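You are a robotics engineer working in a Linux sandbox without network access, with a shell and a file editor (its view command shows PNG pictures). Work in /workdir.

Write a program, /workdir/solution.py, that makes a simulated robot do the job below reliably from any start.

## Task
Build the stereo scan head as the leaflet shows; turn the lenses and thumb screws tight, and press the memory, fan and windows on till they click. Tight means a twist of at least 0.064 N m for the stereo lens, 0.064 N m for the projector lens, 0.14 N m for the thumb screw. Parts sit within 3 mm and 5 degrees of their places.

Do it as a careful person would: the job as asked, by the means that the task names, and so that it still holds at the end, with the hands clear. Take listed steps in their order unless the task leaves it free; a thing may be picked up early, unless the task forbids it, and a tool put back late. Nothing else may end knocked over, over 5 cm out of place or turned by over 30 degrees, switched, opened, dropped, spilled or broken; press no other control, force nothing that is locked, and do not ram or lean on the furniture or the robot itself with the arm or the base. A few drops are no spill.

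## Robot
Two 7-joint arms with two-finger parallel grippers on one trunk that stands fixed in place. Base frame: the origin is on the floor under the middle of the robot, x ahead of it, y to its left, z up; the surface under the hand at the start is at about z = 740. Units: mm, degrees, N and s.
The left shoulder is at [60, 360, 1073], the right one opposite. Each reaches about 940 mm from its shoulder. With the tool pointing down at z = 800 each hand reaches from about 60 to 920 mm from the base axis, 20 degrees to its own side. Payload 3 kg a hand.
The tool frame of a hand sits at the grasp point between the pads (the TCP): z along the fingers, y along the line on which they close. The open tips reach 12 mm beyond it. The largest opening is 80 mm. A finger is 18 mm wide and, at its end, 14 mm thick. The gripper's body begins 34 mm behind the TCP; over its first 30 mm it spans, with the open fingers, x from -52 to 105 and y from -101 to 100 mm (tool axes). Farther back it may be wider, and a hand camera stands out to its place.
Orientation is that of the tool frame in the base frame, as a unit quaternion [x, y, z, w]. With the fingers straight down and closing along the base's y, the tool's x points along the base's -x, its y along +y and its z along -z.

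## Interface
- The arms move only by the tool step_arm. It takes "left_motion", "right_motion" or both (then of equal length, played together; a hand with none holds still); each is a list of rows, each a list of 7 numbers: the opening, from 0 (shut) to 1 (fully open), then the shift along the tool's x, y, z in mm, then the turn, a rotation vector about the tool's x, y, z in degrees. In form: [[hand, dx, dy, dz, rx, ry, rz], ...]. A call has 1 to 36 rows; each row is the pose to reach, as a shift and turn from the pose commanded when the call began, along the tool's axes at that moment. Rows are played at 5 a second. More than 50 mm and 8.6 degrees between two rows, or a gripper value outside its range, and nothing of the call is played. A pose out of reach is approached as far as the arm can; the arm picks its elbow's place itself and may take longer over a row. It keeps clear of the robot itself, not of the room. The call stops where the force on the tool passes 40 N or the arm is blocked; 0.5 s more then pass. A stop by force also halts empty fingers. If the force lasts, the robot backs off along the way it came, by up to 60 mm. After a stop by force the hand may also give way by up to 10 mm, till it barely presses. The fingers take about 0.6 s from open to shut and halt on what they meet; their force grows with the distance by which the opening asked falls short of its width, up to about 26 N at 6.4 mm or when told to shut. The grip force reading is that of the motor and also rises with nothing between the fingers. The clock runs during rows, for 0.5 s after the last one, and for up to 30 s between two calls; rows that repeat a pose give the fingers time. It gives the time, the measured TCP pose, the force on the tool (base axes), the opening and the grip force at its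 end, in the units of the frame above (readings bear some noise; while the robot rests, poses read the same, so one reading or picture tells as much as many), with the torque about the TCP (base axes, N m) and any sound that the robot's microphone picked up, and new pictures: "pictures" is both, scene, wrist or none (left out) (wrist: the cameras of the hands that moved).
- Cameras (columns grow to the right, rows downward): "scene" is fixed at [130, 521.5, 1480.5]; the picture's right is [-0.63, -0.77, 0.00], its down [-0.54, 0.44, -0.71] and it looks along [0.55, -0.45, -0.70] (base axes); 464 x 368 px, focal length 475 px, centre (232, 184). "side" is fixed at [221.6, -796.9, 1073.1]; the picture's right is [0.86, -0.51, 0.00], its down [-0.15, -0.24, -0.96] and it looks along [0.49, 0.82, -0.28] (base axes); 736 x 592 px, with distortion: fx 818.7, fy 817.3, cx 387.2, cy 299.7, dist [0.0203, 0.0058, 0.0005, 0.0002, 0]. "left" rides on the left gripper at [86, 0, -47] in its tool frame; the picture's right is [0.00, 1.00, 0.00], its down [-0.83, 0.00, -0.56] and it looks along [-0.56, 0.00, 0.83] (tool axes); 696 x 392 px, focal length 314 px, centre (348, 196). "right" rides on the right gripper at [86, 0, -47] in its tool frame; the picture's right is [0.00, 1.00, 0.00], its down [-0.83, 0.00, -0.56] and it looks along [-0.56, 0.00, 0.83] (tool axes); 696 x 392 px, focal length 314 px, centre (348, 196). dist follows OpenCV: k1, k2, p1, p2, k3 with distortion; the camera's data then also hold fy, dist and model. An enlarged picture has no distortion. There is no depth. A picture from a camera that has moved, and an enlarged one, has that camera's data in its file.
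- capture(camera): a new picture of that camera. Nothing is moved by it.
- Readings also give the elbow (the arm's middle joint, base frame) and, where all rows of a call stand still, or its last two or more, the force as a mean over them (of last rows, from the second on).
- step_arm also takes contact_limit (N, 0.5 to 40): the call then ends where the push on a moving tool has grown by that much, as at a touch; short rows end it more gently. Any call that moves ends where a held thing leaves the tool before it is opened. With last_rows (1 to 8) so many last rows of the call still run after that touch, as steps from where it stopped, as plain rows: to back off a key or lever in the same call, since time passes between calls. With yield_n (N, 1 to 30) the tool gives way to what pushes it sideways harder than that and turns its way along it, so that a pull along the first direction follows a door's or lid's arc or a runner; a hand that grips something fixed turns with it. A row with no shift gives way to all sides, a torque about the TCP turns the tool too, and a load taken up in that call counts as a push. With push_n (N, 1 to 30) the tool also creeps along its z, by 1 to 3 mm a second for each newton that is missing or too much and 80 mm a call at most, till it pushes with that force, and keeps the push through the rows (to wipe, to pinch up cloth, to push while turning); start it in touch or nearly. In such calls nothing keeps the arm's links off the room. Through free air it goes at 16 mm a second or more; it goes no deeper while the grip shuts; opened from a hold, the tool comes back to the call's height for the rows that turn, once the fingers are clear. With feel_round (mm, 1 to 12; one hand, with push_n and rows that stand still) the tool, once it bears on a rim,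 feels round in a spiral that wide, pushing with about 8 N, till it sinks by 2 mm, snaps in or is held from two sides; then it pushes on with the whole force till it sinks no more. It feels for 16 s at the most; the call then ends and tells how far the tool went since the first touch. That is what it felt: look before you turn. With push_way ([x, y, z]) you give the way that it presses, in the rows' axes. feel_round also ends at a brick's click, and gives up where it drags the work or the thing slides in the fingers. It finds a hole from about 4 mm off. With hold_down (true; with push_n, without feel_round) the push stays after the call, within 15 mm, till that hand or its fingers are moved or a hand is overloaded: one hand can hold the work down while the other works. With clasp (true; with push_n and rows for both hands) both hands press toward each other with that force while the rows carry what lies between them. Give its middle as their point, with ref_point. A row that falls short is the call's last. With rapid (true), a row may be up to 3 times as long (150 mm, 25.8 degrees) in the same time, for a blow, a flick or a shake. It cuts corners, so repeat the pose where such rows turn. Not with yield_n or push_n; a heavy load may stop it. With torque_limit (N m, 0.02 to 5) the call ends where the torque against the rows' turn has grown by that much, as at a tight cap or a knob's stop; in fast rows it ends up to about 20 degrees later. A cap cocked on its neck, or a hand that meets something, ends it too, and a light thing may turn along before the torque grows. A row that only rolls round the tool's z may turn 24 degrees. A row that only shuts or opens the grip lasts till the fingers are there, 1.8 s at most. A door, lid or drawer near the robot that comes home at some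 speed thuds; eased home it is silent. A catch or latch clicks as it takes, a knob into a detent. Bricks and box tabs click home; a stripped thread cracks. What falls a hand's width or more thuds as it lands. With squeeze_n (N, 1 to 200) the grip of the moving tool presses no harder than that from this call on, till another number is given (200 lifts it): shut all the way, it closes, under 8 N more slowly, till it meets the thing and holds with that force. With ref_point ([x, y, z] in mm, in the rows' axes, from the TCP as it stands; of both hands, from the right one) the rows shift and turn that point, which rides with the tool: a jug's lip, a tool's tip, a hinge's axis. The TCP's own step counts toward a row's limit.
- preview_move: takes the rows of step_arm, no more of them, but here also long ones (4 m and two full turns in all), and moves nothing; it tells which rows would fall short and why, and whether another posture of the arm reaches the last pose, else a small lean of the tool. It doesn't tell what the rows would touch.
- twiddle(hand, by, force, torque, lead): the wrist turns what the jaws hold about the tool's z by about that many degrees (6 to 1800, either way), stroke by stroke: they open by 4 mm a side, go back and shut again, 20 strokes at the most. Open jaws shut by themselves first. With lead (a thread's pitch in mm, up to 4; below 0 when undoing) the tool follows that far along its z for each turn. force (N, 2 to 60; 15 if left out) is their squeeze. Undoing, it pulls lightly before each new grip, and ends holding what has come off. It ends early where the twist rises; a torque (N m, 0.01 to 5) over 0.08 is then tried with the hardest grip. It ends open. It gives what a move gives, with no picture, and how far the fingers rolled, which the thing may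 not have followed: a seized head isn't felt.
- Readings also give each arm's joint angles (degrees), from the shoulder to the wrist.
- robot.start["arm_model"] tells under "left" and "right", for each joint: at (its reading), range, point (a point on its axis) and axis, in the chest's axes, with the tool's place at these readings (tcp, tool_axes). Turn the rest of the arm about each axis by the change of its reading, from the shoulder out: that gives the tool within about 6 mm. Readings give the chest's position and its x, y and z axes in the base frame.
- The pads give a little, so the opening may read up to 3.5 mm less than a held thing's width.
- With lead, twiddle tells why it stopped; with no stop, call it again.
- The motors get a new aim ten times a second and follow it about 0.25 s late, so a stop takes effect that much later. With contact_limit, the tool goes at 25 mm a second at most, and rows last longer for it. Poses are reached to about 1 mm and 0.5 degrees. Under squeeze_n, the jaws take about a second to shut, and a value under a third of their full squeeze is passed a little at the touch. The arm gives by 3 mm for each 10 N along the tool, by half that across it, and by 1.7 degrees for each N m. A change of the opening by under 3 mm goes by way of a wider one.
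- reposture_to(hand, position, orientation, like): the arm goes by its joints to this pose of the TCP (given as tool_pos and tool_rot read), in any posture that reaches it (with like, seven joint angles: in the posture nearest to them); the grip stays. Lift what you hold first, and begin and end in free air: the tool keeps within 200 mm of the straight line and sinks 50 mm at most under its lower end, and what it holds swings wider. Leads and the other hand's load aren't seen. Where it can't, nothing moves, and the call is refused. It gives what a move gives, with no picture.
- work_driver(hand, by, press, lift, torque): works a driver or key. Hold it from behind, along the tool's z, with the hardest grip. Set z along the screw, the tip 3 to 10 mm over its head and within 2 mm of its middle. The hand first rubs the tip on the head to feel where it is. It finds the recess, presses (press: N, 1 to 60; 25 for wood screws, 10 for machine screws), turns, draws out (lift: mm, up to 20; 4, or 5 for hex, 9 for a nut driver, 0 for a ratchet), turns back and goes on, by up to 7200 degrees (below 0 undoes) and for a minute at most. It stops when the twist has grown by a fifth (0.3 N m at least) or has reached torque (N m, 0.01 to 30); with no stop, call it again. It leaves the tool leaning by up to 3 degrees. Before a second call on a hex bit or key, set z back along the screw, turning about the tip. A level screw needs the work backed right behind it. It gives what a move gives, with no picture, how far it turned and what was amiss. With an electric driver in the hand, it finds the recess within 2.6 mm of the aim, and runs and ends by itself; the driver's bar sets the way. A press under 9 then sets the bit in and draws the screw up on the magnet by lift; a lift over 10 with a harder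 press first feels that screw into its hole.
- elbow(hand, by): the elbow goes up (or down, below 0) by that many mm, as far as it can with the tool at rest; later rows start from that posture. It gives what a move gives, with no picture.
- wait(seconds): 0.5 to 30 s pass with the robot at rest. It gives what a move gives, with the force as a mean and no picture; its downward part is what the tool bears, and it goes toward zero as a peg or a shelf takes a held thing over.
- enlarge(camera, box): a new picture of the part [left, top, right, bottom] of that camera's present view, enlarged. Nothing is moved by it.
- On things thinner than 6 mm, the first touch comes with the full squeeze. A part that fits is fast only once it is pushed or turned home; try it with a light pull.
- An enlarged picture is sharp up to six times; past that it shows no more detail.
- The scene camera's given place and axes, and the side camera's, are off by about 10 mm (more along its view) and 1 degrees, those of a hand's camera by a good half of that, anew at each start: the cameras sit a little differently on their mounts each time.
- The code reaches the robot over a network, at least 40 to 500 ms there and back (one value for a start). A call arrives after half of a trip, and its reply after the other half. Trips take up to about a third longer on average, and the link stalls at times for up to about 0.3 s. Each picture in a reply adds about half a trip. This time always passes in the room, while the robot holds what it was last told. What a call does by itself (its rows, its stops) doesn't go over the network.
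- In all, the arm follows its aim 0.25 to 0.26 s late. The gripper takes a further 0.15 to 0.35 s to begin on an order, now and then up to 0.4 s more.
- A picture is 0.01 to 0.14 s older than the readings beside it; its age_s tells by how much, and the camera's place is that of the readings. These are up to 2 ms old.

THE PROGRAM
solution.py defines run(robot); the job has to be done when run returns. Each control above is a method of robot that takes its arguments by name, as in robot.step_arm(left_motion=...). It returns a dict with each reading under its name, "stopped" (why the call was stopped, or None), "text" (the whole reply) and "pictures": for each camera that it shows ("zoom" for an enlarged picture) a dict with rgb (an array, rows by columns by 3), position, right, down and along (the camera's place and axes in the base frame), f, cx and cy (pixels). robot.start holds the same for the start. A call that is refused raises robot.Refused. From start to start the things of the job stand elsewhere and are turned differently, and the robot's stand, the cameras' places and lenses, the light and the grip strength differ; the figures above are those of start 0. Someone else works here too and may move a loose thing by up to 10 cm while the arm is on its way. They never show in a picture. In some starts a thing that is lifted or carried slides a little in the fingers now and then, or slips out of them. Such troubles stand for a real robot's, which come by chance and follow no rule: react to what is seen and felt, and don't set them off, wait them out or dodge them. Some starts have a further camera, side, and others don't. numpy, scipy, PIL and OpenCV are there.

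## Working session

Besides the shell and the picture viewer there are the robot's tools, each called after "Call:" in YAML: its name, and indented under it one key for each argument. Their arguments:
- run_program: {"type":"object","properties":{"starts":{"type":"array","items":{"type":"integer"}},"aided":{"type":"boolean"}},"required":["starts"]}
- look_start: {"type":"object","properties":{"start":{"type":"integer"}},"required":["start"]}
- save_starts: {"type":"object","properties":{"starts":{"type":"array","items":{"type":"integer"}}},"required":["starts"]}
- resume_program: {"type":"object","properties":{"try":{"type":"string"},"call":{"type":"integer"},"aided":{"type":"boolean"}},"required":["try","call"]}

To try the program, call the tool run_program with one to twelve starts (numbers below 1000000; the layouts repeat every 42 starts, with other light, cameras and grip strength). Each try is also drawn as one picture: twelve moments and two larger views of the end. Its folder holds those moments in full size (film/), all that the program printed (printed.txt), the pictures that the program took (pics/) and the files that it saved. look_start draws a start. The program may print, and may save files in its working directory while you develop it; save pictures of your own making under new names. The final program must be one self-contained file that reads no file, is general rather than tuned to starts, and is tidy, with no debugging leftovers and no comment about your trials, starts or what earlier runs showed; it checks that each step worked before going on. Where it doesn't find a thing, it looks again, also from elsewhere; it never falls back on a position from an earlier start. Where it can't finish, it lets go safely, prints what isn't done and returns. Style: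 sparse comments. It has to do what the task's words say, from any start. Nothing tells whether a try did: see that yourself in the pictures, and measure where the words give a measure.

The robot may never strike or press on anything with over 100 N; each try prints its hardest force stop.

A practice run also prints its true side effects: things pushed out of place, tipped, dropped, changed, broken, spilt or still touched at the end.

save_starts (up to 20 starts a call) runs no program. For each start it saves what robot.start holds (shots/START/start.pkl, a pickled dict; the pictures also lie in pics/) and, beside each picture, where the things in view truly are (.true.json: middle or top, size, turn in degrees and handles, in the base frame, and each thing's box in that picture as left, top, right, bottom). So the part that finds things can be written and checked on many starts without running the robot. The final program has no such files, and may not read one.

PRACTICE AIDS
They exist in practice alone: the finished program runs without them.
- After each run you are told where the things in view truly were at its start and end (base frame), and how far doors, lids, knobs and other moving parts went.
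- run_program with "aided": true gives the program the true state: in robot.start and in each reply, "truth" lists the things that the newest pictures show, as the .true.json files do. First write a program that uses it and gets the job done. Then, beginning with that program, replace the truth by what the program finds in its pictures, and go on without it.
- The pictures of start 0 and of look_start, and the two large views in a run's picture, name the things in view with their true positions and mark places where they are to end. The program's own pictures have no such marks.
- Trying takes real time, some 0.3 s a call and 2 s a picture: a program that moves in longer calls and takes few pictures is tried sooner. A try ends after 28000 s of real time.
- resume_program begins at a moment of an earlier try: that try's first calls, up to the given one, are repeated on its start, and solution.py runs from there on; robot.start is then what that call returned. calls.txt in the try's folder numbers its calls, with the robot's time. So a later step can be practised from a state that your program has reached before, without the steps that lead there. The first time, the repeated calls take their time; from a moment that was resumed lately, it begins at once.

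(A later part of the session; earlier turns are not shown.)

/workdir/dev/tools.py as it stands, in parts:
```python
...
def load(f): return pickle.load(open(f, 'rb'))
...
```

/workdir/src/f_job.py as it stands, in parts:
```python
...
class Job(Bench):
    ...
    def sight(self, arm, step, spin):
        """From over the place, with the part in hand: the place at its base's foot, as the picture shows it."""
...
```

```bash
cd /workdir; cat src/b_vision.py; cat src/c_things.py
```

```text
# ---------------------------------------------------------------- edge models

def box(w, d, z0, z1, x=0.0, y=0.0):
    return 'box', x, y, w / 2, d / 2, z0, z1


def rod(r, z0, z1, x=0.0, y=0.0):
    return 'rod', x, y, r, r, z0, z1


def rect(w, d, z, x=0.0, y=0.0):
    return box(w, d, z, z, x, y)


def ring(r, z, x=0.0, y=0.0):
    return rod(r, z, z, x, y)


def line(a, b, gap):
    a, b = np.array(a, float), np.array(b, float)
    length = np.linalg.norm(b - a)
    trim = min(1.2, length / 4)
    n = int(np.clip((length - 2 * trim) / gap, 3, 40)) + 1 if length > 2.5 else 0
    along = unit(b - a)
    return a + np.outer(trim + (np.arange(n) + 0.5) / max(n, 1) * (length - 2 * trim), along), np.tile(along, (n, 1))


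def outline(shape, z, gap):
    kind, x, y, a, b = shape[:5]
    if kind == 'rod':
        n = max(12, int(2 * math.pi * a / gap))
        t = (np.arange(n) + 0.5) * 2 * math.pi / n
        return [(np.c_[x + a * np.cos(t), y + a * np.sin(t), np.full(n, z)], np.c_[-np.sin(t), np.cos(t), 0 * t])]
    c = [(x - a, y - b, z), (x + a, y - b, z), (x + a, y + b, z), (x - a, y + b, z)]
    return [line(c[i], c[(i + 1) % 4], gap) for i in range(4)]


def signed_distance(solids, points):
    def corner(p, q):
        return np.hypot(np.maximum(p, 0), np.maximum(q, 0)) + np.minimum(np.maximum(p, q), 0)
    least = np.inf
    for kind, x, y, a, b, z0, z1 in solids:
        dx, dy, dz = (np.abs(points[..., i] - middle) for i, middle in enumerate((x, y, (z0 + z1) / 2)))
        aside = np.hypot(dx, dy) - a if kind == 'rod' else corner(dx - a, dy - b)
        least = np.minimum(least, corner(aside, dz - (z1 - z0) / 2))
    return least


def hidden(shape, points, eye, shrink=0.25):
    """Which points the solid hides from the eye."""
    kind, x, y, a, b, z0, z1 = shape
    o = points - [x, y, (z0 + z1) / 2]
    d = eye - points
    d = np.where(np.abs(d) < 1e-6, 1e-6, d)
    half = np.array([a, b, (z1 - z0) / 2]) - shrink
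    t0, t1 = (-half - o) / d, (half - o) / d
    near, far = np.minimum(t0, t1).max(-1), np.maximum(t0, t1).min(-1)
    if kind == 'rod':
        qa, qb = (d[..., :2] ** 2).sum(-1), (o[..., :2] * d[..., :2]).sum(-1)
        root = np.sqrt(np.maximum(qb ** 2 - qa * ((o[..., :2] ** 2).sum(-1) - half[0] ** 2), 0))
        near, far = np.maximum(near, (-qb - root) / qa), np.minimum(far, (-qb + root) / qa)
    return (far > near + 1e-9) & (far > 0) & (near < 1)


def unhidden(points, eye, blockers):
    seen = np.ones(np.shape(points)[:-1], bool)
    for T, solids in blockers:
        local, local_eye = apply(inv(T), points), apply(inv(T), eye)
        for s in solids:
            seen &= ~hidden(s, local, local_eye, 0)
    return seen


class Model:
    """Solids and flat marks. Those in `mute` only hide what lies behind them."""

    def __init__(self, shapes, mute=(), gap=2.0):
        self.shapes, self.gap = list(shapes), gap
        self.solids = [s for s in list(shapes) + list(mute) if s[6] > s[5]]
        self.fixed = []
        for s in self.shapes:
            kind, x, y, a, b, z0, z1 = s
            parts = outline(s, z1, gap)
            if z1 > z0:
                parts += outline(s, z0, gap)
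                if kind == 'box':
                    parts += [line((x + i * a, y + j * b, z0), (x + i * a, y + j * b, z1), gap)
                              for i in (-1, 1) for j in (-1, 1)]
            self.fixed.append(parts)

    def edges(self, eye):
        points, ways, owner = [], [], []
        for i, (s, parts) in enumerate(zip(self.shapes, self.fixed)):
            kind, x, y, r, _, z0, z1 = s
            if kind == 'rod' and z1 > z0:
                towards = math.atan2(eye[1] - y, eye[0] - x)
                spread = math.acos(min(1, r / max(math.hypot(eye[0] - x, eye[1] - y), 1e-6)))
                feet = [(x + r * math.cos(t), y + r * math.sin(t)) for t in (towards - spread, towards + spread)]
                parts = parts + [line((*f, z0), (*f, z1), self.gap) for f in feet]
            for p, w in parts:
                points.append(p), ways.append(w), owner.append(np.full(len(p), i))
        points, ways, owner = np.concatenate(points), np.concatenate(ways), np.concatenate(owner)
        seen = np.linalg.norm(np.cross(ways, unit(eye - points)), axis=1) > 0.25
        for s in self.solids:
            seen &= ~hidden(s, points, eye)
        return points[seen], ways[seen], owner[seen]


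# ---------------------------------------------------------------- pictures

TONES = np.float32([[9, 20, 11], [9, -20, 11], [9, 0, -22]])  # brightness and two colour differences


def sample(image, uv):
    flat = np.asarray(uv, np.float32).reshape(-1, 2)
    padded = np.resize(flat, (len(flat) // 1000 + 1, 1000, 2))
    out = cv2.remap(image, padded, None, cv2.INTER_LINEAR, borderMode=cv2.BORDER_REPLICATE)
    return out.reshape((-1,) + image.shape[2:])[:len(flat)].reshape(uv.shape[:-1] + image.shape[2:])


class View:
    """A picture. `mount` is the camera's shared correction: shift, turn and focal scale."""

    def __init__(self, picture, mount, blockers=()):
        self.rgb = picture['rgb'].astype(np.float32)
        self.tone = cv2.GaussianBlur(np.sqrt(self.rgb + 8) @ TONES, (0, 0), 0.7)
        self.given = np.eye(4)
        axes = np.array([picture['right'], picture['down'], picture['along']]).T
        self.given[:3, :3] = Rotation.from_matrix(axes).as_matrix()
        self.given[:3, 3] = picture['position']
        self.focal, self.centre = picture['f'], np.array([picture['cx'], picture['cy']]) - 0.5
        self.size = np.array(self.rgb.shape[1::-1])
        self.mount, self.blockers, self.masks, self.cameras = mount, list(blockers), {}, {}

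    def colours_only(self):
        view = copy.copy(self)
        view.tone = self.tone * np.float32([0, 1, 1])
        return view

    @property
    def camera(self):
        key = self.mount.tobytes()
        if key not in self.cameras:
            self.cameras[key] = nudge(self.given, self.mount)
        return self.cameras[key]

    def hsv(self):
        """Hue, saturation and value, with the table taken as a grey of value 1."""
        pixels = self.rgb[::4, ::4].reshape(-1, 3)
        pale = pixels[np.ptp(pixels, axis=1) < 0.25 * pixels.max(1)]
        grey = np.median(pale if len(pale) > 50 else pixels, axis=0)
        return cv2.split(cv2.cvtColor(cv2.blur(self.rgb, (2, 2)) / grey.astype(np.float32), cv2.COLOR_RGB2HSV))

    @property
    def f(self):
        return self.focal * (1 + self.mount[6])

    def project(self, points):
        q = apply(inv(self.camera), points)
        return self.centre + self.f * q[..., :2] / np.maximum(q[..., 2:], 1.0)

    def on_plane(self, uv, z):
        C = self.camera
        ray = np.concatenate([(np.asarray(uv) - self.centre) / self.f, np.ones(np.shape(uv)[:-1] + (1,))], -1) @ C[:3, :3].T
        return C[:3, 3] + ray * (z - C[2, 3]) / np.minimum(ray[..., 2:], -1e-3)

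    def shows(self, points, margin=3):
        uv = self.project(points)
        return ((uv > margin) & (uv < self.size - 1 - margin)).all(-1) & unhidden(points, self.camera[:3, 3], self.blockers)


# ---------------------------------------------------------------- fitting

class Edges:
    """A model's visible edge points in a view, with their pixels and the pixels' normals."""

    def __init__(self, model, T, view):
        C = view.camera
        points, ways, owner = model.edges(apply(inv(T), C[:3, 3]))
        self.all = len(points)
        points, ways = apply(T, points), ways @ T[:3, :3].T
        seen = view.shows(points)
        self.view, self.points, self.owner = view, points[seen], owner[seen]
        self.uv = view.project(self.points)
        self.way = unit(view.project(self.points + 0.1 * ways[seen]) - self.uv)
        self.normal = self.way[:, ::-1] * [1, -1]
        self.scale = view.f / np.maximum(apply(inv(C), self.points)[:, 2], 1.0)

    def match(self, reach):
        """Looks along each normal for the picture's edge, up to `reach` mm away."""
        span = np.maximum(reach * self.scale, 1.5)
        n = int(min(2 * span.max(), 40)) + 2 if len(span) else 3
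        steps = np.linspace(-1, 1, 2 * n + 1)
        at = self.uv[:, None] + (span[:, None] * steps)[..., None] * self.normal[:, None]
        slope = 0
        for side in (-1.2, 0, 1.2):
            p = at + side * self.way[:, None]
            half = 0.75 * self.normal[:, None]
            slope = slope + sample(self.view.tone, p + half) - sample(self.view.tone, p - half)
        slope = np.linalg.norm(slope, axis=-1) / 3
        inner = slope[:, 1:-1]
        peak = (inner >= slope[:, :-2]) & (inner > slope[:, 2:])
        worth = peak * inner / (inner + 15) * np.exp(-1.2 * steps[1:-1] ** 2)
        k, rows = worth.argmax(1) + 1, np.arange(len(span))
        a, b, c = slope[rows, k - 1], slope[rows, k], slope[rows, k + 1]
        sub = np.clip((a - c) / (2 * np.minimum(a - 2 * b + c, -1e-6)), -0.5, 0.5)
        self.found = self.uv + ((steps[k] + sub / n) * span)[:, None] * self.normal
        self.weight = peak[rows, k - 1] * b ** 2 / (b ** 2 + 8 ** 2)
        return self

    def linearise(self, T):
        """Misses in mm and their derivatives by the thing's pose and by the camera's mount."""
        C, f = self.view.camera, self.view.f
        q = apply(inv(C), self.points)
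        flat = q[:, :2] / q[:, 2:]
        miss = ((self.found - self.view.centre - f * flat) * self.normal).sum(1) / self.scale
        radial = (flat * self.normal).sum(1)
        g = np.c_[self.normal, -radial]
        by_mount = np.c_[-g, -np.cross(q, g), radial * q[:, 2]]
        g = g @ C[:3, :3].T @ T[:3, :3]
        return miss, np.c_[g, np.cross(apply(inv(T), self.points), g)], by_mount

    def trust(self, miss, reach):
        width = np.maximum(0.35 * reach, 0.5 / self.scale)
        return self.weight / (1 + (miss / width) ** 2) ** 2 / (0.3 ** 2 + (0.6 / self.scale) ** 2)


FLAT = np.array([20, 20, 1e-3, 1e-5, 1e-5, 0.5])


def fit(model, T, views, free=FLAT, plane=None, reaches=(2.5, 1.5, 1.0, 0.7)):
    """Refines the pose; `free` is how far it may go along and about the axes of `plane`, else the level ones."""
    plane = pose(*T[:3, 3], yaw_of(T)) if plane is None else plane
    rest, gone = inv(plane) @ T, np.zeros(6)
    for reach in reaches:
        matches = [Edges(model, plane @ rest, v).match(reach) for v in views]
        terms = [m.linearise(plane) for m in matches]
        step = np.zeros(6)
        for _ in range(4):
            H = np.diag(1 / np.square(free))
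            b = -H @ gone
            for m, (miss, J, _) in zip(matches, terms):
                w = m.trust(miss - J @ step, reach)
                H = H + (J.T * w) @ J
                b = b + (J.T * w) @ miss
            step = np.linalg.solve(H, b)
        plane, gone = nudge(plane, step), gone + step
    return plane @ rest


def support(model, T, views):
    """The share of the model's visible edges that the pictures bear out, and the share that is in view."""
    good = seen = every = 0
    for v in views:
        m = Edges(model, T, v).match(0.9)
        miss = m.linearise(T)[0]
        good += (m.weight * np.exp(-(miss / np.maximum(0.6, 1.0 / m.scale)) ** 2)).sum()
        seen, every = seen + len(miss), every + m.all
    return good / max(seen, 1), seen / max(every, 1)


def contrast(model, T, views, shifts, step, count=130):
    """For each of the shifts, `step` apart, how much the pictures change across the model's edges."""
    total, used = np.zeros(len(shifts)), 1e-6
    for v in views:
        e = Edges(model, T, v)
        if len(e.uv):
            pick = np.unique(np.linspace(0, len(e.uv) - 1, count).astype(int))
            uv = v.project(e.points[pick] + shifts[:, None])
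            half = max(0.9, 0.6 * step * np.median(e.scale)) * e.normal[pick]
            slope = np.linalg.norm(sample(v.tone, uv + half) - sample(v.tone, uv - half), axis=-1)
            total, used = total + (slope / (slope + 25)).sum(1), used + len(pick)
    return total / used


def search(model, T, views, radius, step=1.0, yaws=(0,)):
    """The best of all level shifts up to `radius` and of the given turns about the vertical."""
    plane, axis = pose(*T[:3, 3], yaw_of(T)), np.arange(-radius, radius + step / 2, step)
    shifts = patch(axis, axis, [0]) @ plane[:3, :3].T
    turned = [plane @ pose(yaw=yaw) @ inv(plane) @ T for yaw in yaws]
    scores = np.array([contrast(model, A, views, shifts, step) for A in turned])
    i, k = np.unravel_index(scores.argmax(), scores.shape)
    return pose(*shifts[k]) @ turned[i]


def adjust(model, T, views, reaches, alone=None):
    """Refines the views' camera mount together with the pose of a thing on the table.

    `alone` gives the poses at which each view by itself shows the thing, while the mount is still far off."""
    mount, prior = views[0].mount, 1 / np.square([8, 8, 10, 0.02, 0.02, 0.02, 0.01, 30, 30, 0.05])
    for reach in reaches:
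        terms = []
        for view, A in zip(views, alone or [T] * len(views)):
            m = Edges(model, A, view).match(reach)
            m.points = apply(T @ inv(A), m.points)
            miss, by_pose, by_mount = m.linearise(T)
            terms.append((m, miss, np.c_[by_mount, by_pose[:, [0, 1, 5]]]))
        step = np.zeros(10)
        for k in range(6):
            H, b = np.diag(prior), -prior * np.r_[mount, 0, 0, 0]
            for m, miss, J in terms:
                w = m.trust(miss - J @ step, 40 / 2 ** k if alone else reach)
                H, b = H + (J.T * w) @ J, b + (J.T * w) @ miss
            step = np.linalg.solve(H, b)
        mount += step[:7]
        T, alone = nudge(T, [*step[7:9], 0, 0, 0, step[9]]), None
    return T


# ---------------------------------------------------------------- the kit

class Kind:
    """A sort of part. `period` is the turn after which it looks the same (0: round). `cue` is its colour, the height
    at which that shows and the least share of the outline that it fills. `grip` is the place along x, the lowest and
    highest level for the pads, and the widths across y and, if it may be held that way too, across x."""

    def __init__(self, name, shapes, period, cue, grip=None, mute=(), gap=1.5):
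        self.name, self.period, self.cue, self.grip = name, period, cue, grip
        self.model = Model(shapes, mute, gap)
        self.solids = self.model.solids
        self.round = all(s[0] == 'rod' for s in self.solids)
        self.height = max(s[6] for s in self.solids)
        self.radius = max(math.hypot(abs(s[1]) + s[3], abs(s[2]) + s[4]) if s[0] == 'box' else abs(s[1]) + s[3] for s in self.solids)
        self.skin = np.concatenate([p for s in self.solids for z in s[5:] for p, _ in outline(s, z, 4)])


def pocket(w, d, x):
    return [box(w + 6.7, d + 6.7, 16, 23, x), rect(w + 2.8, d + 2.8, 23, x)]


def window(name, outer, inner, colour):
    return Kind(name, [rod(outer, 5, 13), ring(inner, 13)], 0, (colour, 11, 0.3), (0, 7.2, 13, 2 * outer, 2 * outer), [rod(outer - 5, 0, 5)])


TRIM = [rect(300, 5.5, 16, 0, -35.75)] + [rod(3.75, 16, 24.8, x, y) for x, y in ((-96, -16), (-96, 16), (-28, 9), (-28, -16))]
CHASSIS = Kind('chassis', TRIM + [box(379.4, 77.4, 0, 16), rod(11.4, 16, 26, 89), ring(9.4, 26, 89)]
               + pocket(30, 30, -125) + pocket(30, 30, 125) + pocket(38, 42, 18) + pocket(22, 22, 58)
               + [s for k in (-1, 1) for s in (rod(7, 28, 83.7, 170 * k), box(15, 50.8, 16, 22, 173.4 * k))],
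               360, ('blue', 16, 0), None, [box(11, 45, 22, 28, 173.4 * k) for k in (-1, 1)], 2.0)
COVER = Kind('cover', [box(369, 58, 0, 73)] + [ring(r, 73, x) for r, x in ((2.6, -170), (14, -125), (16, 18), (9, 58), (14, 125), (2.6, 170))],
             360, ('blue', 55, 0.6), (0, 45, 73, 58, None), gap=2.0)
BOARD = Kind('processor board', [box(78, 42, 0, 1.6), box(33.6, 33.6, 1.6, 11, -13), box(8.1, 37.1, 1.6, 9.3, 22),
                                 ring(2.15, 1.6, -34, -16), ring(2.15, 1.6, 34, 9)], 360, ('green', 2, 0.2), (-13, 3, 11, 33.6, None))
SINK = Kind('heat sink', [box(28, 27.8, 1, 20)], 180, ('orange', 15, 0.35), (0, 9.5, 20, 28, 28), gap=1.0)
FAN = Kind('fan', [box(32.7, 32.7, 0, 12), ring(5, 12.6)], 90, ('black', 10, 0.5), (0, 2, 12, 32.7, 32.7))
MEMORY = Kind('memory module', [box(3, 32, 0, 24)], 180, ('blue', 16, 0.15), (0, 10, 24, None, 3), gap=1.0)
SCREW = Kind('thumb screw', [rod(10.6, 15.2, 24.4), rod(2, 0.8, 12)], 0, ('white', 24, 0), (0, 13.5, 24.4, 21.2, 21.2), [rod(5.3, 12, 15.2)], 1.0)
RACK = Kind('rack', [box(100, 48, 0, 18.2, -38), box(10.8, 39.7, 18.2, 25)], 360, ('blue', 34, 0), gap=2.0)
FULL_RACK = Kind('rack', RACK.solids + [box(3, 32, 25, 42), rod(10.6, 21.4, 30.6, -36), rod(10.6, 21.4, 30.6, -76)], 360, ('blue', 34, 0.02))
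PROJECTOR = Kind('pattern projector', [box(37.3, 41.3, 0.9, 24), rod(11, 24, 30)], 180, ('yellow', 18, 0.4), (0, 9, 23.8, 42, 38))
CAMERA = Kind('camera module', [box(29.3, 29.3, 0.9, 26.4), rod(15, 26.6, 31.8), ring(12.9, 31.8)], 90, ('red', 16, 0.08), (0, 9, 26, 30, 30))
SLIDE = Kind('stripe slide', [rod(7, 1, 14.8), ring(5.5, 15)], 180, ('purple', 9, 0.15), (0, 7.5, 15, 14, 14), gap=1.0)
LENS = Kind('stereo lens', [rod(14.9, 3.6, 34), ring(12.2, 34)], 0, ('black', 20, 0.4), (0, 21, 34, 29.5, 29.5), [rod(12.5, 0, 3.6)])
BEAM_LENS = Kind('projector lens', [rod(15.5, 0, 34), ring(11.8, 34)], 0, ('dark', 34, 0.05), (0, 21, 34, 31, 31))
CARTRIDGE = Kind('drying cartridge', [rod(8, 0, 29.8)], 0, ('orange', 18, 0.5), (0, 14, 30, 16, 16), gap=1.0)
TEXTURE = Kind('texture camera', [box(21.5, 21.5, 0.8, 40), rod(7, 40, 57)], 90, ('green', 24, 0.25), (0, 20, 40, 22, 22))
RED = window('red window', 18.5, 11.5, 'red')
GREEN = window('green window', 13.5, 6.6, 'green')
WHITE = window('white window', 20.5, 13.6, 'white')
RACKED = MEMORY, SCREW  # these cannot stand by themselves

LEAFLET = Model([rect(420, 300, 0, 0, 150)] + [rect(w, 262.5, 0, 0, 138.8) for w in (201.7, 403.4)]
                + [rect(403.4, 87.5, 0, 0, 138.8), rect(0, 262.5, 0, 0, 138.8)], gap=6.0)

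HUES = {'red': (-20, 11), 'orange': (11, 36), 'yellow': (36, 62), 'green': (85, 165), 'blue': (198, 238), 'purple': (250, 300)}


# ---------------------------------------------------------------- finding things

def colour_mask(view, colour):
    if colour not in view.masks:
        hue, saturation, value = view.hsv
        if colour in ('dark', 'black'):
            mask = (value < (0.62 if colour == 'dark' else 0.38)) & ((saturation < 0.45) | (value < 0.25))
        elif colour == 'white':
            level = cv2.medianBlur(np.clip(value * 128, 0, 255).astype(np.uint8), 81) / 128
            mask = (value > 1.12 * level) & (saturation < 0.2)
        else:
            low, high = HUES[colour]
            mask = ((hue - low) % 360 < high - low) & (saturation > 0.38) & (value > 0.15)
        view.masks[colour] = mask.astype(np.uint8)
    return view.masks[colour]


def colour_share(kind, T, views, colour):
    """How much of the thing's outline has the colour, in the view that shows most."""
    shares = [0.0]
    for v in views:
        points = apply(T, kind.skin)
        if v.shows(points).mean() > 0.6:
            inside = np.zeros(v.size[::-1], np.uint8)
            cv2.fillConvexPoly(inside, cv2.convexHull(np.round(v.project(points)).astype(np.int32)), 1)
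            shares.append(colour_mask(v, colour)[inside > 0].mean())
    return max(shares)


def right_colour(kind, T, views):
    if kind is BEAM_LENS and colour_share(kind, T, views, 'black') > 0.45:
        return False
    return kind.radius > 100 or colour_share(kind, T, views, kind.cue[0]) >= kind.cue[2]


def plan_view(view, colour, z):
    """The colour's mask as seen from above at height z, 1 mm a pixel, and the place of its first pixel."""
    corner = np.array([440.0, -620.0])
    grid = np.stack(np.meshgrid(corner[0] + np.arange(540), corner[1] + np.arange(1240), [z], indexing='ij'), -1)[:, :, 0]
    uv = view.project(grid)
    near = np.linalg.norm(grid - view.camera[:3, 3], axis=-1) < 2.6 * (view.camera[2, 3] - z)
    inside = near & ((uv >= 0) & (uv < view.size - 1)).all(-1)
    return sample(colour_mask(view, colour), uv) * inside.astype(np.uint8), corner


def disc(size):
    return cv2.getStructuringElement(cv2.MORPH_ELLIPSE, (size, size))


def bars(mask, corner, z, length):
    """Poses of the long blobs in a plan view."""
    count, labels, stats, _ = cv2.connectedComponentsWithStats(mask)
    for i in range(1, count):
        if stats[i, 2:4].max() > 0.35 * length:
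            points = np.argwhere(labels == i) + corner
            middle = points.mean(0)
            way = np.linalg.eigh(np.cov(points.T))[1][:, 1]
            along = (points - middle) @ way
            yaw = math.degrees(math.atan2(way[1], way[0]))
            for end in (along.min() + length / 2, along.max() - length / 2):
                yield pose(*(middle + end * way), z, -90 + wrap(yaw + 90, 180))


def guesses(kind, view, floor):
    """Rough poses at which the view's colours suggest the thing."""
    colour, height, _ = kind.cue
    mask, corner = plan_view(view, colour, floor + height)
    if kind is CHASSIS:
        thin = mask & ~cv2.dilate(cv2.morphologyEx(mask, cv2.MORPH_OPEN, disc(15)), disc(7))
        return [T @ pose(0, 35.75) for T in bars(cv2.dilate(thin, disc(5)), corner, floor, 304)]
    if kind is COVER:
        return list(bars(cv2.morphologyEx(cv2.dilate(mask, disc(5)), cv2.MORPH_OPEN, disc(21)), corner, floor, 385))
    _, _, stats, middles = cv2.connectedComponentsWithStats(cv2.morphologyEx(mask, cv2.MORPH_CLOSE, disc(5)))
    largest = 5 * kind.radius + 2 * kind.height
    return [pose(*(m[::-1] + corner), floor, -90) for s, m in zip(stats[1:], middles[1:]) if s[4] > 25 and s[2:4].max() < largest]


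def settle(kind, T, views, radius, span):
    """Searches round a rough pose, over turns up to `span`, and fits."""
    views = [v for v in views if v.shows(apply(T, kind.skin)).mean() > (0.25 if kind.radius < 70 else 0.05)]
    if not views:
        return T, 0.0
    stride = math.degrees(2.5 / kind.radius)
    span = 0 if kind.round else min(span, kind.period / 2)
    T = search(kind.model, T, views, radius, 2.0 if radius > 5 else 1.0, np.arange(-(span // stride), span // stride + 1) * stride)
    T = fit(kind.model, T, views)
    return T, support(kind.model, T, views)[0]


def find(kind, views, floor, allowed=lambda T: True, span=50):
    """Likely poses of the thing with their scores, the best first."""
    tried, found = [], []
    for view in views:
        for T in guesses(kind, view, floor):
            if not allowed(T) or any(distance(T, A) < 8 and abs(yaw_of(T) - yaw_of(A)) < 2 for A in tried):
                continue
            tried.append(T)
            big = kind.radius > 100
            T, score = settle(kind, T, views, 20 if big else 14, 3 if big else span)
            if score > 0.3 and allowed(T) and right_colour(kind, T, views):
                found.append((score, T))
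    best = []
    for score, T in sorted(found, key=lambda f: -f[0]):
        if all(np.linalg.norm(T[:2, 3] - B[:2, 3]) > kind.radius for _, B in best):
            best.append((score, T))
    return best


def calibrate(views, T):
    """Fits the views' camera mount on the bare chassis, first by its coloured trim, and gives the chassis' pose."""
    trim, coloured = Model(TRIM, CHASSIS.solids[4:], 1.0), [v.colours_only() for v in views]
    for radius in (20, 6):
        alone = [search(trim, T, [v], radius, 1.5, np.arange(-2, 2.1, 0.5)) for v in coloured]
        T = adjust(trim, T, coloured, (3, 3, 2, 1.5, 1), alone)
    return adjust(CHASSIS.model, T, views, (1.5, 1.2, 1.2, 1, 1, 0.8, 0.7, 0.6, 0.6))


def find_leaflet(views):
    T = search(LEAFLET, pose(920, 40, TABLE + 7, -90) @ turn([60, 0, 0]), views, 120, 5.0, range(-15, 16, 3))
    return fit(LEAFLET, T, views, reaches=(6, 4, 2.5, 2))


def along_stripes(kind, T, view):
    """The pose of the slide or the heat sink, turned so that its y runs along its stripes or fins."""
    if kind not in (SLIDE, SINK):
        return T
    axis = np.linspace(-0.65, 0.65, 81) * kind.radius
    grid = np.stack(np.meshgrid(axis, axis, [kind.height]), -1)[:, :, 0]
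    dy, dx = np.gradient(sample(view.tone, view.project(apply(T, grid)))[..., 0])
    across = np.angle(((dx + 1j * dy) ** 2)[np.hypot(grid[..., 0], grid[..., 1]) < axis[-1]].sum(), deg=True) / 2
    return T @ pose(yaw=across if kind is SLIDE else 90 * round(across / 90))
```

```bash
cd /workdir; cat src/c_x_fallen.py; cat dev/t_sight.py dev/t_rescue.py dev/ed.py dev/brief.sh dev/stats.py
```

```text
# ---------------------------------------------------------------- finding a thing however it lies

def surface(solids, gap):
    """Evenly spread points on the solids' outside, and their normals."""
    points, normals = [], []
    for s in solids:
        _, x, y, a, b, z0, z1 = s
        xs, ys, zs = (low + (np.arange(n) + 0.5) * (high - low) / n for low, high in ((x - a, x + a), (y - b, y + b), (z0, z1))
                      for n in [max(1, round((high - low) / gap))])
        for z, up in ((z0, -1), (z1, 1)):
            face = patch(xs, ys, [z])
            points.append(face[signed_distance([s], face) < 0.01]), normals.append(np.tile([0, 0, up], (len(points[-1]), 1)))
        for p, way in (part for z in zs for part in outline(s, z, gap)):
            points.append(p), normals.append(np.cross(way, [0, 0, 1]))
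    points, normals = np.concatenate(points), np.concatenate(normals)
    outside = signed_distance(solids, points + 0.3 * normals) >= 0
    return points[outside], normals[outside]


class Likeness:
    """A part as seen from any side: its edges, with further `marks`, and its colours. Later coats hide earlier ones."""

    def __init__(self, kind, marks, *coats):
        self.model, self.solids = Model(dict.fromkeys(kind.model.shapes + kind.solids + marks), gap=kind.model.gap), kind.solids
        self.colours = list(dict.fromkeys(c[0] for c in coats if c[0]))
        points, normals = surface(kind.solids, (kind.radius + kind.height / 2) / 16)
        colour = np.zeros(len(points), int)
        for name, shape in coats[1:]:
            colour[signed_distance([shape], points) < 0.05] = self.colours.index(name) if name else -1
        keep = np.random.default_rng(0).permutation(np.flatnonzero(colour >= 0))
        self.points, self.normals, self.colour = points[keep], normals[keep], colour[keep]
        self.main = self.colours[0].split()[0]
        self.middle = points[colour == 0].mean(0) if kind in (BOARD, TEXTURE) else points.mean(0)

    def agreement(self, T, views, shifts=np.zeros((1, 3)), count=2000, bonus=0.0):
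        """For each of the shifts, the share of the surface in view that has its colour, with a bonus for its area."""
        good, seen = np.zeros(len(shifts)), 1e-6
        for view in views:
            eye = apply(inv(T), view.camera[:3, 3])
            facing = (unit(eye - self.points) * self.normals).sum(1)
            front = np.flatnonzero(facing > 0.15)
            pick = front[:count]
            points = apply(T, self.points[pick])
            free = view.shows(points) & unhidden(self.points[pick] + 0.3 * self.normals[pick], eye, [(np.eye(4), self.solids)])
            uv, weight = view.project(points + shifts[:, None]), facing[pick] * free * max(1, len(front) / count)
            for i in set(self.colour[pick]):
                these = self.colour[pick] == i
                good += sample(colour_map(view, self.colours[i]), uv[:, these]) @ weight[these]
            seen += weight.sum()
        return good / seen + bonus * np.log(good / len(self.points) + 0.02)

    def score(self, T, views):
        return (support(self.model, T, views)[0] + 2 * self.agreement(T, views)[0]) / 3


CHIPS = [box(3.1, 9.6, 10, 20.5, 0, y) for y in (-7, 7)]
CONTACTS = box(3.1, 29, 1, 5)
LIKENESS = {kind: Likeness(kind, *rest) for kind, *rest in (
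    (BOARD, [], ['green'], ('grey', box(33.6, 33.6, 2, 11, -13)), (None, rect(30, 30, 11, -13)), ('grey', box(8.1, 37.1, 2, 9.3, 22))),
    (SINK, [], ['orange smooth'], ('ribbed', box(27, 28, 5, 20))),
    (FAN, [], ['black'], (None, rod(15, 0, 12)), ('black', ring(5, 0)), ('pale', ring(4.6, 12))),
    (MEMORY, CHIPS + [CONTACTS], ['blue'], ('black', CHIPS[0]), ('black', CHIPS[1]), ('yellow', CONTACTS)),
    (SCREW, [], ['grey'], ('ribbed', rod(10.6, 15.5, 24)), ('ribbed', rod(2, 0, 12))),
    (PROJECTOR, [], ['yellow'], ('grey', rod(11, 24.5, 30)), (None, ring(8, 30))),
    (CAMERA, [], ['red'], ('grey', rod(15, 26.6, 31.8)), (None, ring(12.9, 31.8))),
    (SLIDE, [], ['purple'], ('grey', ring(5.5, 14.8))),
    (LENS, [], ['black'], ('pale', rod(12.5, 0, 3.4)), ('black', ring(10, 0))),
    (BEAM_LENS, [ring(11, 0), ring(15.5, 16.8)], ['grey'], ('ribbed', rod(15.5, 0.5, 16.8)), ('grey smooth', rod(15.5, 17, 33.5))),
    (CARTRIDGE, [], ['orange']),
    (COVER, [], ['blue']),
    (TEXTURE, [], ['green'], ('black', rod(7, 40.5, 57))),
    *((kind, [ring(kind.model.shapes[1][3] - 1, 0)], [colour], (None, rod(kind.model.shapes[1][3], 0, 13)))
      for kind, colour in ((RED, 'red'), (GREEN, 'green'), (WHITE, 'grey'))))}


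def steepness(view, blur=0.0):
    tone = cv2.GaussianBlur(view.tone, (0, 0), blur) if blur else view.tone
    return np.sqrt(sum(np.square(d).sum(-1) for d in np.gradient(tone, axis=(0, 1))))


def colour_map(view, words):
    """How well each pixel suits the colour and finish, from 0 to 1."""
    if (words,) not in view.masks:
        hue, saturation, value = view.hsv
        vivid = np.clip((saturation - 0.22) / 0.16, 0, 1) * (value > 0.15)
        light = np.clip((value - 0.45) / 0.25, 0, 1)
        steep = cv2.GaussianBlur(steepness(view, 0.6), (0, 0), 3)
        ribbed = steep ** 2 / (steep ** 2 + 9 * np.percentile(steep, 30) ** 2)
        maps = {name: vivid * ((hue - low) % 360 < high - low) for name, (low, high) in HUES.items()}
        maps['green'] = np.clip((saturation - 0.1) / 0.1, 0, 1) * (value > 0.25) * (np.abs(hue - 130) < 35)
        maps.update(grey=1 - vivid, pale=(1 - vivid) * light, black=(1 - vivid) * (1 - light), ribbed=ribbed, smooth=1 - ribbed)
        view.masks[words,] = np.float32(np.mean([maps[w] for w in words.split()], axis=0))
    return view.masks[words,]


def shadow(view, things, grow):
    """The pixels that the things cover."""
    mask = np.zeros(view.size[::-1], np.uint8)
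    for thing in things:
        for s in thing.kind.solids:
            kind, x, y, a, b, z0, z1 = s
            rim = np.array([(math.cos(t), math.sin(t)) for t in np.arange(12) * math.pi / 6] if kind == 'rod' else [(1, 1), (1, -1), (-1, 1), (-1, -1)])
            points = apply(thing.T, [(*p, z) for p in rim * [a + grow, b + grow] + [x, y] for z in (z0, z1 + grow)])
            if (apply(inv(view.camera), points)[:, 2] > 10).all():
                cv2.fillConvexPoly(mask, cv2.convexHull(np.round(view.project(points)).astype(np.int32)), 1)
    return mask


ALIKE = {'red': 'red orange', 'orange': 'red orange yellow', 'yellow': 'orange yellow'}


def strangeness(kind, view, things, leaflet):
    """How much each pixel looks like the thing and not like those that are known."""
    colour, covers = LIKENESS[kind].main, [t for t in things if t.kind is COVER]
    others = [t for t in things if t.kind is not COVER]
    spots = view.on_plane(np.stack(np.meshgrid(*map(np.arange, view.size)), -1), TABLE)
    across, _, ahead = np.moveaxis(apply(inv(leaflet), spots), -1, 0)
    on_table = (spots[..., 0] > 466) & (spots[..., 0] < 1100) & ((ahead > 8) | (np.abs(across) > 240))
    if kind is MEMORY:
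        blue = colour_map(view, 'blue') * (1 - shadow(view, covers, 2))
        return np.maximum(blue, 2 * colour_map(view, 'yellow')) * (1 - 0.5 * shadow(view, others, 0)) * on_table
    if colour == 'black':
        return colour_map(view, colour) * (1 - shadow(view, [t for t in things if t.kind is not CHASSIS], 2)) * on_table
    if colour != 'grey':
        alike = [t for t in things if t.kind in LIKENESS and LIKENESS[t.kind].main in ALIKE.get(colour, colour)]
        return colour_map(view, colour) * (1 - shadow(view, alike, 2)) * (0.5 + 0.5 * on_table)
    steep = steepness(view)
    edges = cv2.morphologyEx(np.uint8(steep > 3 + 3 * np.median(steep)), cv2.MORPH_CLOSE, disc(9)) * colour_map(view, 'grey')
    edges *= on_table * (1 - 0.6 * shadow(view, things, 4)) * (1 - shadow(view, [t for t in things if t.kind is not CHASSIS], 2))
    on_blue = shadow(view, covers, -2) > shadow(view, [t for t in others if t.kind is not CHASSIS and t.middle[2] > TABLE + 80], 2)
    return np.where(on_blue, colour_map(view, 'pale'), edges)


def places(kind, views, things, leaflet, near, radius, step):
    """Scores and points, the best first, at which several views show something like the thing."""
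    axis = np.arange(-radius, radius + 1, step)
    size = np.sort(np.ptp(kind.skin, axis=0)) / 2
    points = patch(near[0] + axis, near[1] + axis, TABLE + np.arange(2, 110, step))
    points = points[(points[:, 0] > 455) & (np.abs(points[:, 2] - near[2]) <= radius)]
    room = Obstacles(things).clearance(points[:, None])
    points = points[(room > size[0] - step - 3) & (room < size[2] + step)]
    total, count = np.zeros(len(points)), np.zeros(len(points))
    for v in views:
        scale = v.f / np.linalg.norm(v.camera[:3, 3] - near)
        blurred = cv2.GaussianBlur(np.float32(strangeness(kind, v, things, leaflet)), (0, 0), 0.6 * min(size[2], 22) * scale)
        seen = v.shows(points)
        total, count = total + seen * np.sqrt(np.minimum(sample(blurred, v.project(points)), 1)), count + seen
    scores, found = (total / (count + 0.5)) ** 2 / (1 + (np.linalg.norm((points - near)[:, :2], axis=1) / 250) ** 2), []
    while len(found) < 4 and scores.max(initial=0) > 0.04:
        found.append((scores.max(), points[scores.argmax()]))
        scores[np.linalg.norm(points - found[-1][1], axis=1) < min(2 * size[2] + 8, 60)] = 0
    return found


def attitudes(kind, step):
    """Orientations, some `step` degrees apart, that differ in looks."""
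    period = 0 if kind.round else kind.period
    for tilt in np.linspace(0, 180, 2 * round(90 / step) + 1):
        for yaw in np.linspace(0, 360, max(1, round(360 / step * math.sin(math.radians(tilt)))), endpoint=False):
            for spin in np.linspace(0, period, max(1, round(period / step)), endpoint=False):
                yield pose(yaw=yaw) @ turn([tilt, 0, 0]) @ pose(yaw=spin)


def by_lettering(T, views):
    """The cartridge's pose, turned over if the word on its side reads upside down."""
    angle, z = np.meshgrid(np.radians(np.arange(0, 360, 2)), np.arange(22, 7.9, -0.25))
    normals = np.stack([np.cos(angle), np.sin(angle), 0 * z], -1)
    points, ink, seen = apply(T, 8 * normals + z[..., None] * [0, 0, 1]), 0, 0.1
    for v in views:
        weight = np.maximum((unit(v.camera[:3, 3] - points) * (normals @ T[:3, :3].T)).sum(-1) - 0.25, 0) * v.shows(points)
        red = sample(v.rgb[..., 0], v.project(points))
        ink, seen = ink + weight * np.clip(0.9 - red / (np.median(red, axis=0) + 1), 0, 1), seen + weight
    ink = np.float32(np.tile(ink / seen, 2))
    word = np.float32(np.tile(cv2.putText(np.zeros((49, 90), np.uint8), 'DRY', (22, 28), cv2.FONT_HERSHEY_SIMPLEX, 0.72, 1, 2), 2))
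    as_is, over = (cv2.matchTemplate(a, word, cv2.TM_CCORR).max() for a in (ink, ink[::-1, ::-1].copy()))
    return T if as_is >= over else T @ pose(z=CARTRIDGE.height) @ turn([180, 0, 0])


def best_of(scored, count):
    return [M for _, M in sorted(scored, key=lambda s: -s[0])[:count]]


class Sighting:
    """Weighs poses of a thing near `point` against a few views. Poses named M are those of its middle."""

    def __init__(self, kind, views, point, obstacles):
        self.kind, self.look, self.point, self.obstacles = kind, LIKENESS[kind], point, obstacles
        self.foot = pose(*-self.look.middle)
        ball = point + patch(*[np.linspace(-1, 1, 7) * (kind.radius + 5)] * 2, np.linspace(-4, kind.radius, 4))
        self.views = [copy.copy(v) for v in views]
        for v in self.views:
            v.blockers = [(T, [s]) for T, solids in v.blockers for s in solids if unhidden(ball, v.camera[:3, 3], [(T, [s])]).mean() < 0.97]

    def sunk(self, T, shifts):
        points = apply(T, self.kind.skin[::3]) + shifts[:, None]
        depth = np.maximum(TABLE - 2 - points[..., 2].min(1), -8 - self.obstacles.clearance(points))
        return np.clip(0.04 * depth, 0, 0.2)

    def rough(self, M, step, n, edges=True):
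        T, shifts = M @ self.foot, patch(*[step * np.arange(-n, n + 1)] * 3)
        scores = self.look.agreement(T, self.views, shifts, 60, 0.2)
        if edges:
            scores += contrast(self.look.model, T, self.views, shifts, step, 50) - self.sunk(T, shifts)
        return scores.max(), pose(*shifts[scores.argmax()]) @ M

    def exact(self, T):
        free = np.array([5, 5, 5, 0.2, 0.2, 1e-4 if self.kind.round else 0.2])
        T = fit(self.look.model, T, self.views, free, T @ pose(z=self.kind.height / 2))
        shown = sum(len(Edges(self.look.model, T, v).uv) for v in self.views)
        return self.look.score(T, self.views) + 0.1 * math.log(shown + 1) - self.sunk(T, np.zeros((1, 3)))[0], T

    def turns(self, angle):
        return [turn(r) for r in patch([-angle, 0, angle], [-angle, 0, angle], [0] if self.kind.round else [-angle, 0, angle])]

    def sure(self, T):
        """The pose, if the views bear it out."""
        edges, colours = support(self.look.model, T, self.views)[0], self.look.agreement(T, self.views)[0]
        note('   sighting', self.kind.name, edges, colours, T[:3, 3], tilt_of(T))
        return T if edges > 0.5 and colours > 0.6 and edges + colours > 1.3 else None

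    def follow(self, T, reach, swing):
        """The thing's pose, from one that is off by up to `reach` mm and `swing` degrees."""
        found = [T @ inv(self.foot)]
        while reach > 2:
            found = best_of((self.rough(M @ R, reach / 3, 3) for M in found for R in self.turns(swing / 1.5)), 4)
            reach, swing = reach / 2, swing / 2
        return self.sure(best_of(map(self.exact, [T] + [M @ self.foot for M in found]), 1)[0])

    def recognise(self):
        """The thing's pose, however it lies."""
        kind, foot, rough = self.kind, self.foot, self.rough
        found = [pose(*self.point) @ R for R in attitudes(kind, 15 if kind.round else 22.5)]
        for step in () if kind.round else (kind.radius / 3, kind.radius / 7):
            found = best_of((rough(M, step, 2, False) for M in found), max(200, len(found) // 3))
        found = best_of((rough(M, 3, 3 if kind.round else 2) for M in found[:300]), 40 if kind.round else 10)
        found = [best_of((rough(M @ R, 1.5, 1) for R in self.turns(6)), 1)[0] for M in found]
        found = best_of((self.exact(M @ foot) for M in found), 2)
        faces = [0, 0, 0], [180, 0, 0], [90, 0, 0], [-90, 0, 0], [0, 90, 0], [0, -90, 0]
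        twins = [turn(faces[1])] if kind.round else [turn(r) @ pose(yaw=yaw) for yaw in range(0, kind.period, 90) for r in faces]
        half = pose(z=kind.height / 2)
        found += [M @ foot for M in best_of((rough(T @ half @ R @ inv(foot @ half), 1.5, 3) for T in found for R in twins), 6)]
        T = best_of(map(self.exact, found), 1)[0]
        return self.sure(by_lettering(T, self.views) if kind is CARTRIDGE else T)
exec(open('/workdir/dev/offline.py').read())
import re, os
note = lambda *a: None
R = collections.defaultdict(list)
for f in sorted(sum((glob.glob('/workdir/runs/%s_start*/log.txt' % p) for p in sys.argv[1:]), [])):
    d = os.path.dirname(f); L = open(f).read().split('\n'); ck = None; cur = None; pend = None
    def state(n):
        S = pickle.load(open('%s/ck_%03d.pkl' % (d, n), 'rb')); return {k: S['things'][i][1]['T'] for k, i in S['named'].items()}
    for i, l in enumerate(L):
        m = re.match(r'== checkpoint (.*) call (\d+)', l)
        if m:
            ck = int(m[2])
            if pend and m[1] == pend[0].name:
                step, n, before = pend; after = state(ck)[step.name]; B = before[step.base]
                kind = CHASSIS if step.base == 'chassis' else next(s.kind for s in STEPS if s.name == step.base)
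                v = load_view('%s/v%03d.pkl' % (d, n)); model = kind.model
                free = FLAT * [1, 1, 1, 1, 1, 1e-4 if kind.radius > 100 else 1]
                a = fit(model, search(model, B, [v], 3), [v], free); b = fit(model, B, [v], free); c = fit(model, B, [v], free * [0.025, 0.025, 1, 1, 1, 1])
                e = lambda T: (inv(T @ pose(step.u)) @ after)[:2, 3]
                R[step.name].append((d[-11:], n, e(B), e(a), e(b), e(c), support(model, a, [v])[0], support(model, b, [v])[0], support(model, c, [v])[0]))
                pend = None
        m = re.match(r'(.+) / .+ (final|handover|relay) ', l)
        if m: cur = next(s for s in STEPS if s.name == m[1])
        if "'contact_limit': 6" in l and 'fit #' in L[i - 1] and cur.kind is not COVER and not (pend and pend[0] is cur):
            pend = cur, int(re.search(r'#(\d+)', L[i - 1])[1]), state(ck)
pickle.dump(dict(R), open('/tmp/sight.pkl', 'wb'))
for k, rows in R.items():
    print('%-17s' % k, len(rows), *['rms %.2f max %.1f |' % (np.sqrt(np.mean([r[j] @ r[j] for r in rows])), max(np.linalg.norm(r[j]) for r in rows)) for j in (2, 3, 4, 5)])
    for r in rows:
        if np.linalg.norm(r[3] - r[4]) > 0.7: print('     ', *r[:6], '%.2f %.2f %.2f' % r[6:])
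import os; os.environ['OMP_NUM_THREADS']=os.environ['OPENBLAS_NUM_THREADS']='1'
exec(open('/workdir/dev/drops.py').read())
import time, multiprocessing
def one(p):
    D = load_drop(p); kind = KINDS[D['kind']]; job = D['job']; t0 = time.time()
    T = settled(kind, pickle.load(open('/tmp/rec/%s.pkl' % D['path'], 'rb')))
    if tilt_of(T) < 1: return None
    thing = Thing(kind, T)
    goal = job.named['chassis'].T @ (pose(-40, 0, 31.8) if kind is MEMORY else pose(170, 0, 83))
    w = rescue(kind, T, job.arms, goal, job.free_spot(thing), job.obstacles())
    s = '%-9s %s tilt %3.0f at %s %3.0fs ' % (D['kind'], D['path'][4:], tilt_of(T), (thing.middle - [0, 0, TABLE]).astype(int), time.time() - t0)
    if not w.arm: return s + 'NONE'
    s += '%s %.1f w%.0f m%.0f lean %.0f' % (w.arm.side[0], w.cost, w.width, w.margin, 180 - tilt_of(T @ w.grasp))
    if w.handover: return s + ' HANDOVER z%.0f leans %.0f %.0f room %.1f' % (w.goal[2, 3], 180 - tilt_of(w.goal @ w.grasp), 180 - tilt_of(w.goal @ w.handover.grasp), hands_apart(w, w.handover))
    return s + ' -> tilt %.0f lean %.0f' % (tilt_of(w.goal), 180 - tilt_of(w.goal @ w.grasp))
todo = []
for p in PATHS:
    D = pickle.load(open(p, 'rb'))
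    if D['close'] and D['truth'] and (len(sys.argv) < 2 or D['kind'] in sys.argv[1:]): todo.append((D['kind'], p))
with multiprocessing.Pool(2) as pool:
    for r in pool.imap(one, [p for _, p in sorted(todo)]):
        if r: print(r, flush=True)
def sub(path, a, b, n=1):
    path = '/workdir/' + path
    s = open(path).read(); assert s.count(a) == n, (path, a[:80], s.count(a)); open(path, 'w').write(s.replace(a, b))
def cut(path, start, end, new=''):
    """Replaces from `start` up to (not including) `end`."""
    path = '/workdir/' + path
    s = open(path).read(); assert s.count(start) == 1, (path, start, s.count(start))
    i = s.index(start); j = s.index(end, i + 1) if end else len(s)
    open(path, 'w').write(s[:i] + new + s[j:])
#!/bin/bash
# brief.sh TRY: the log without plain calls
awk '/^   #/{c=$1; if ($0 ~ /stopped|heard: [^s]|short|out of reach/) {sub(/ j=[-0-9,]*/,""); gsub(/  */," "); print substr($0,1,'${2:-210}')}; next} /fit #|^ *File|^    |checkpoint|in hand 0.[6-9]| sag |level/{next} {gsub(/  */," "); gsub(/array/,""); print c, substr($0,1,170)}' /workdir/runs/$1/log.txt | sed -n '/leaflet/,$p' | tail -n +2
import sys, re, glob, collections, numpy as np
D = collections.defaultdict(lambda: collections.defaultdict(list))
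for f in sorted(glob.glob('/workdir/runs/%s_start*/log.txt' % sys.argv[1])):
    name = None; first = False
    for l in open(f):
        m = re.match(r'(.*) / (.*) (final|relay|handover) (left|right) ([0-9.]+)', l)
        if m: name = m.group(2); first = True; D[name]['cost'].append(float(m.group(5)))
        m = re.match(r' *fit #.*support ([0-9.]+)', l)
        if m and first: D[name]['approach'].append(float(m.group(1))); first = False
        m = re.match(r' *in hand ([0-9.]+)', l)
        if m: D[name]['hand'].append(float(m.group(1)))
        m = re.match(r' *(sag|SLID) ([-0-9.]+) ([0-9.]+)', l)
        if m: D[name]['sag'].append(float(m.group(3)))
        m = re.match(r' *left \[.*\] ([0-9.]+) ([0-9.]+)', l)
        if m: D[name]['left'].append(float(m.group(2)))
        if 'feel_round' in l: D[name]['feel'].append(1)
for n, d in D.items():
    print('%-18s' % n, 'n=%2d' % len(d['cost']), 'cost max %.1f' % max(d['cost']), 'feel', len(d['feel']), *('%s %s' % (k, ' '.join('%.2f' % x for x in sorted(d[k])[:3])) + ' |' for k in ('approach', 'hand', 'sag', 'left')))
```

```bash
cd /workdir; ls /tmp/sight.pkl /tmp/rec | head -3; python3 - <<'E'
import pickle, numpy as np
np.set_printoptions(precision=1, suppress=True)
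R = pickle.load(open('/tmp/sight.pkl','rb'))
for th in (0, 0.03, 0.05, 0.08, 0.1, 0.15, 9):
    errs = [np.linalg.norm(r[3] if r[6] > r[7] + th else r[4]) for k, rows in R.items() for r in rows]
    errs = np.array(errs); print(th, len(errs), '%.3f' % np.sqrt((errs**2).mean()), (errs > 1.5).sum(), (errs > 2).sum(), (errs > 3).sum(), errs.max().round(1))
for k, rows in R.items():
    for r in rows:
        if np.linalg.norm(r[3] - r[4]) > 0.7: print(k, *r[:5], '%.2f %.2f' % r[6:8])
E
```

```text
/tmp/sight.pkl

/tmp/rec:
0 731 1.029 43 17 5 10.0
0.03 731 1.001 37 13 4 10.0
0.05 731 1.000 37 12 4 10.0
0.08 731 0.997 35 12 4 10.0
0.1 731 0.997 35 12 4 10.0
0.15 731 1.007 38 14 4 10.0
9 731 1.009 38 15 4 10.0
fan 029_start14 140 [-0.5 -0.2] [0.9 0.3] [-1.   0.2] 0.81 0.60
fan 029_start18 108 [2.  0.1] [0.7 0.1] [2.2 0.1] 0.93 0.83
fan 031_start43 252 [-0.4 -1.3] [ 1.  -0.1] [ 0.1 -1.1] 0.91 0.59
fan 036_start52 124 [-1.4 -0.1] [ 0.8 -0.5] [-1.  -0.5] 0.94 0.70
fan 036_start54 114 [-1.2 -1. ] [ 0.8 -0. ] [-0.7 -0. ] 0.64 0.62
fan 036_start57 108 [-1.6 -0.4] [ 0.3 -0.1] [-1.7 -0.1] 0.95 0.80
fan 036_start58 131 [ 1.6 -1.2] [ 0.3 -0.2] [ 1.8 -0.1] 0.74 0.70
fan 036_start59 116 [ 2.2 -0.1] [1.2 0. ] [2.8 0.1] 0.90 0.76
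fan 036_start61 119 [-1.2  0.1] [ 0.8 -0.1] [-1.2 -0. ] 0.85 0.73
fan 037_start28 154 [0.6 0.1] [-1.8  0.2] [-0.   0.2] 0.75 0.87
fan 037_start31 150 [ 1.2 -0.5] [-0.5 -0. ] [1.5 0. ] 0.71 0.83
left camera 029_start16 155 [-0.6  0.8] [1.9 0.8] [-0.2  0.8] 0.59 0.64
left camera 031_start43 288 [ 0.4 -0.6] [ 4.7 -0.4] [ 0.4 -0.4] 0.68 0.67
left camera 031_start46 166 [1.1 0.4] [-1.5  0.3] [0.6 0.4] 0.68 0.62
left camera 031_start49 218 [ 0.5 -0.1] [-1.3 -0. ] [ 0.7 -0. ] 0.77 0.75
left camera 036_start52 165 [0.7 1.2] [-1.2  0.4] [0.8 0.4] 0.75 0.75
left camera 036_start55 160 [-0.1  0.3] [ 1.7 -0.3] [-0.3 -0.2] 0.74 0.78
left camera 036_start58 173 [ 0.6 -0.1] [ 2.4 -0.1] [ 0.6 -0.1] 0.71 0.69
left camera 036_start60 164 [-0.1 -0.5] [ 1.9 -0.7] [ 0.4 -0.7] 0.73 0.73
left camera 037_start20 154 [0.4 1.2] [-2.2  0.2] [-0.2  0.2] 0.65 0.60
left camera 037_start21 147 [-0.2 -2. ] [-0.2 -0.2] [-0.2 -2.1] 0.70 0.45
left camera 037_start22 165 [ 1.5 -0.6] [5.1 0.1] [1.1 0.1] 0.64 0.66
left camera 037_start23 160 [ 1.1 -0.5] [-1.5 -0.2] [ 0.6 -0.2] 0.70 0.70
left camera 037_start24 153 [-0.1  0.3] [-2.1 -0.2] [-0.1 -0.2] 0.70 0.69
left camera 037_start29 155 [-0.7  1.7] [-0.2 -0.4] [0.  1.2] 0.64 0.30
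left lens 031_start46 282 [-0.6  1.9] [1.  2.2] [-1.1  1.8] 0.86 0.60
right lens 029_start11 265 [-0.5  0.1] [0.6 1.6] [-0.6  0.3] 0.89 0.56
left screw 029_start10 431 [-0.6 -0.4] [-2.2 -0.7] [-0.8 -0.5] 0.52 0.50
green window 029_start12 441 [-0.2 -0. ] [0.7 0.2] [-0.1  0.2] 0.82 0.85
green window 036_start53 618 [-0.  1.] [0.8 0.3] [-0.1  0.3] 0.79 0.79
green window 037_start30 588 [-0.1 -0.7] [1.  0.1] [0.2 0.1] 0.82 0.85
```

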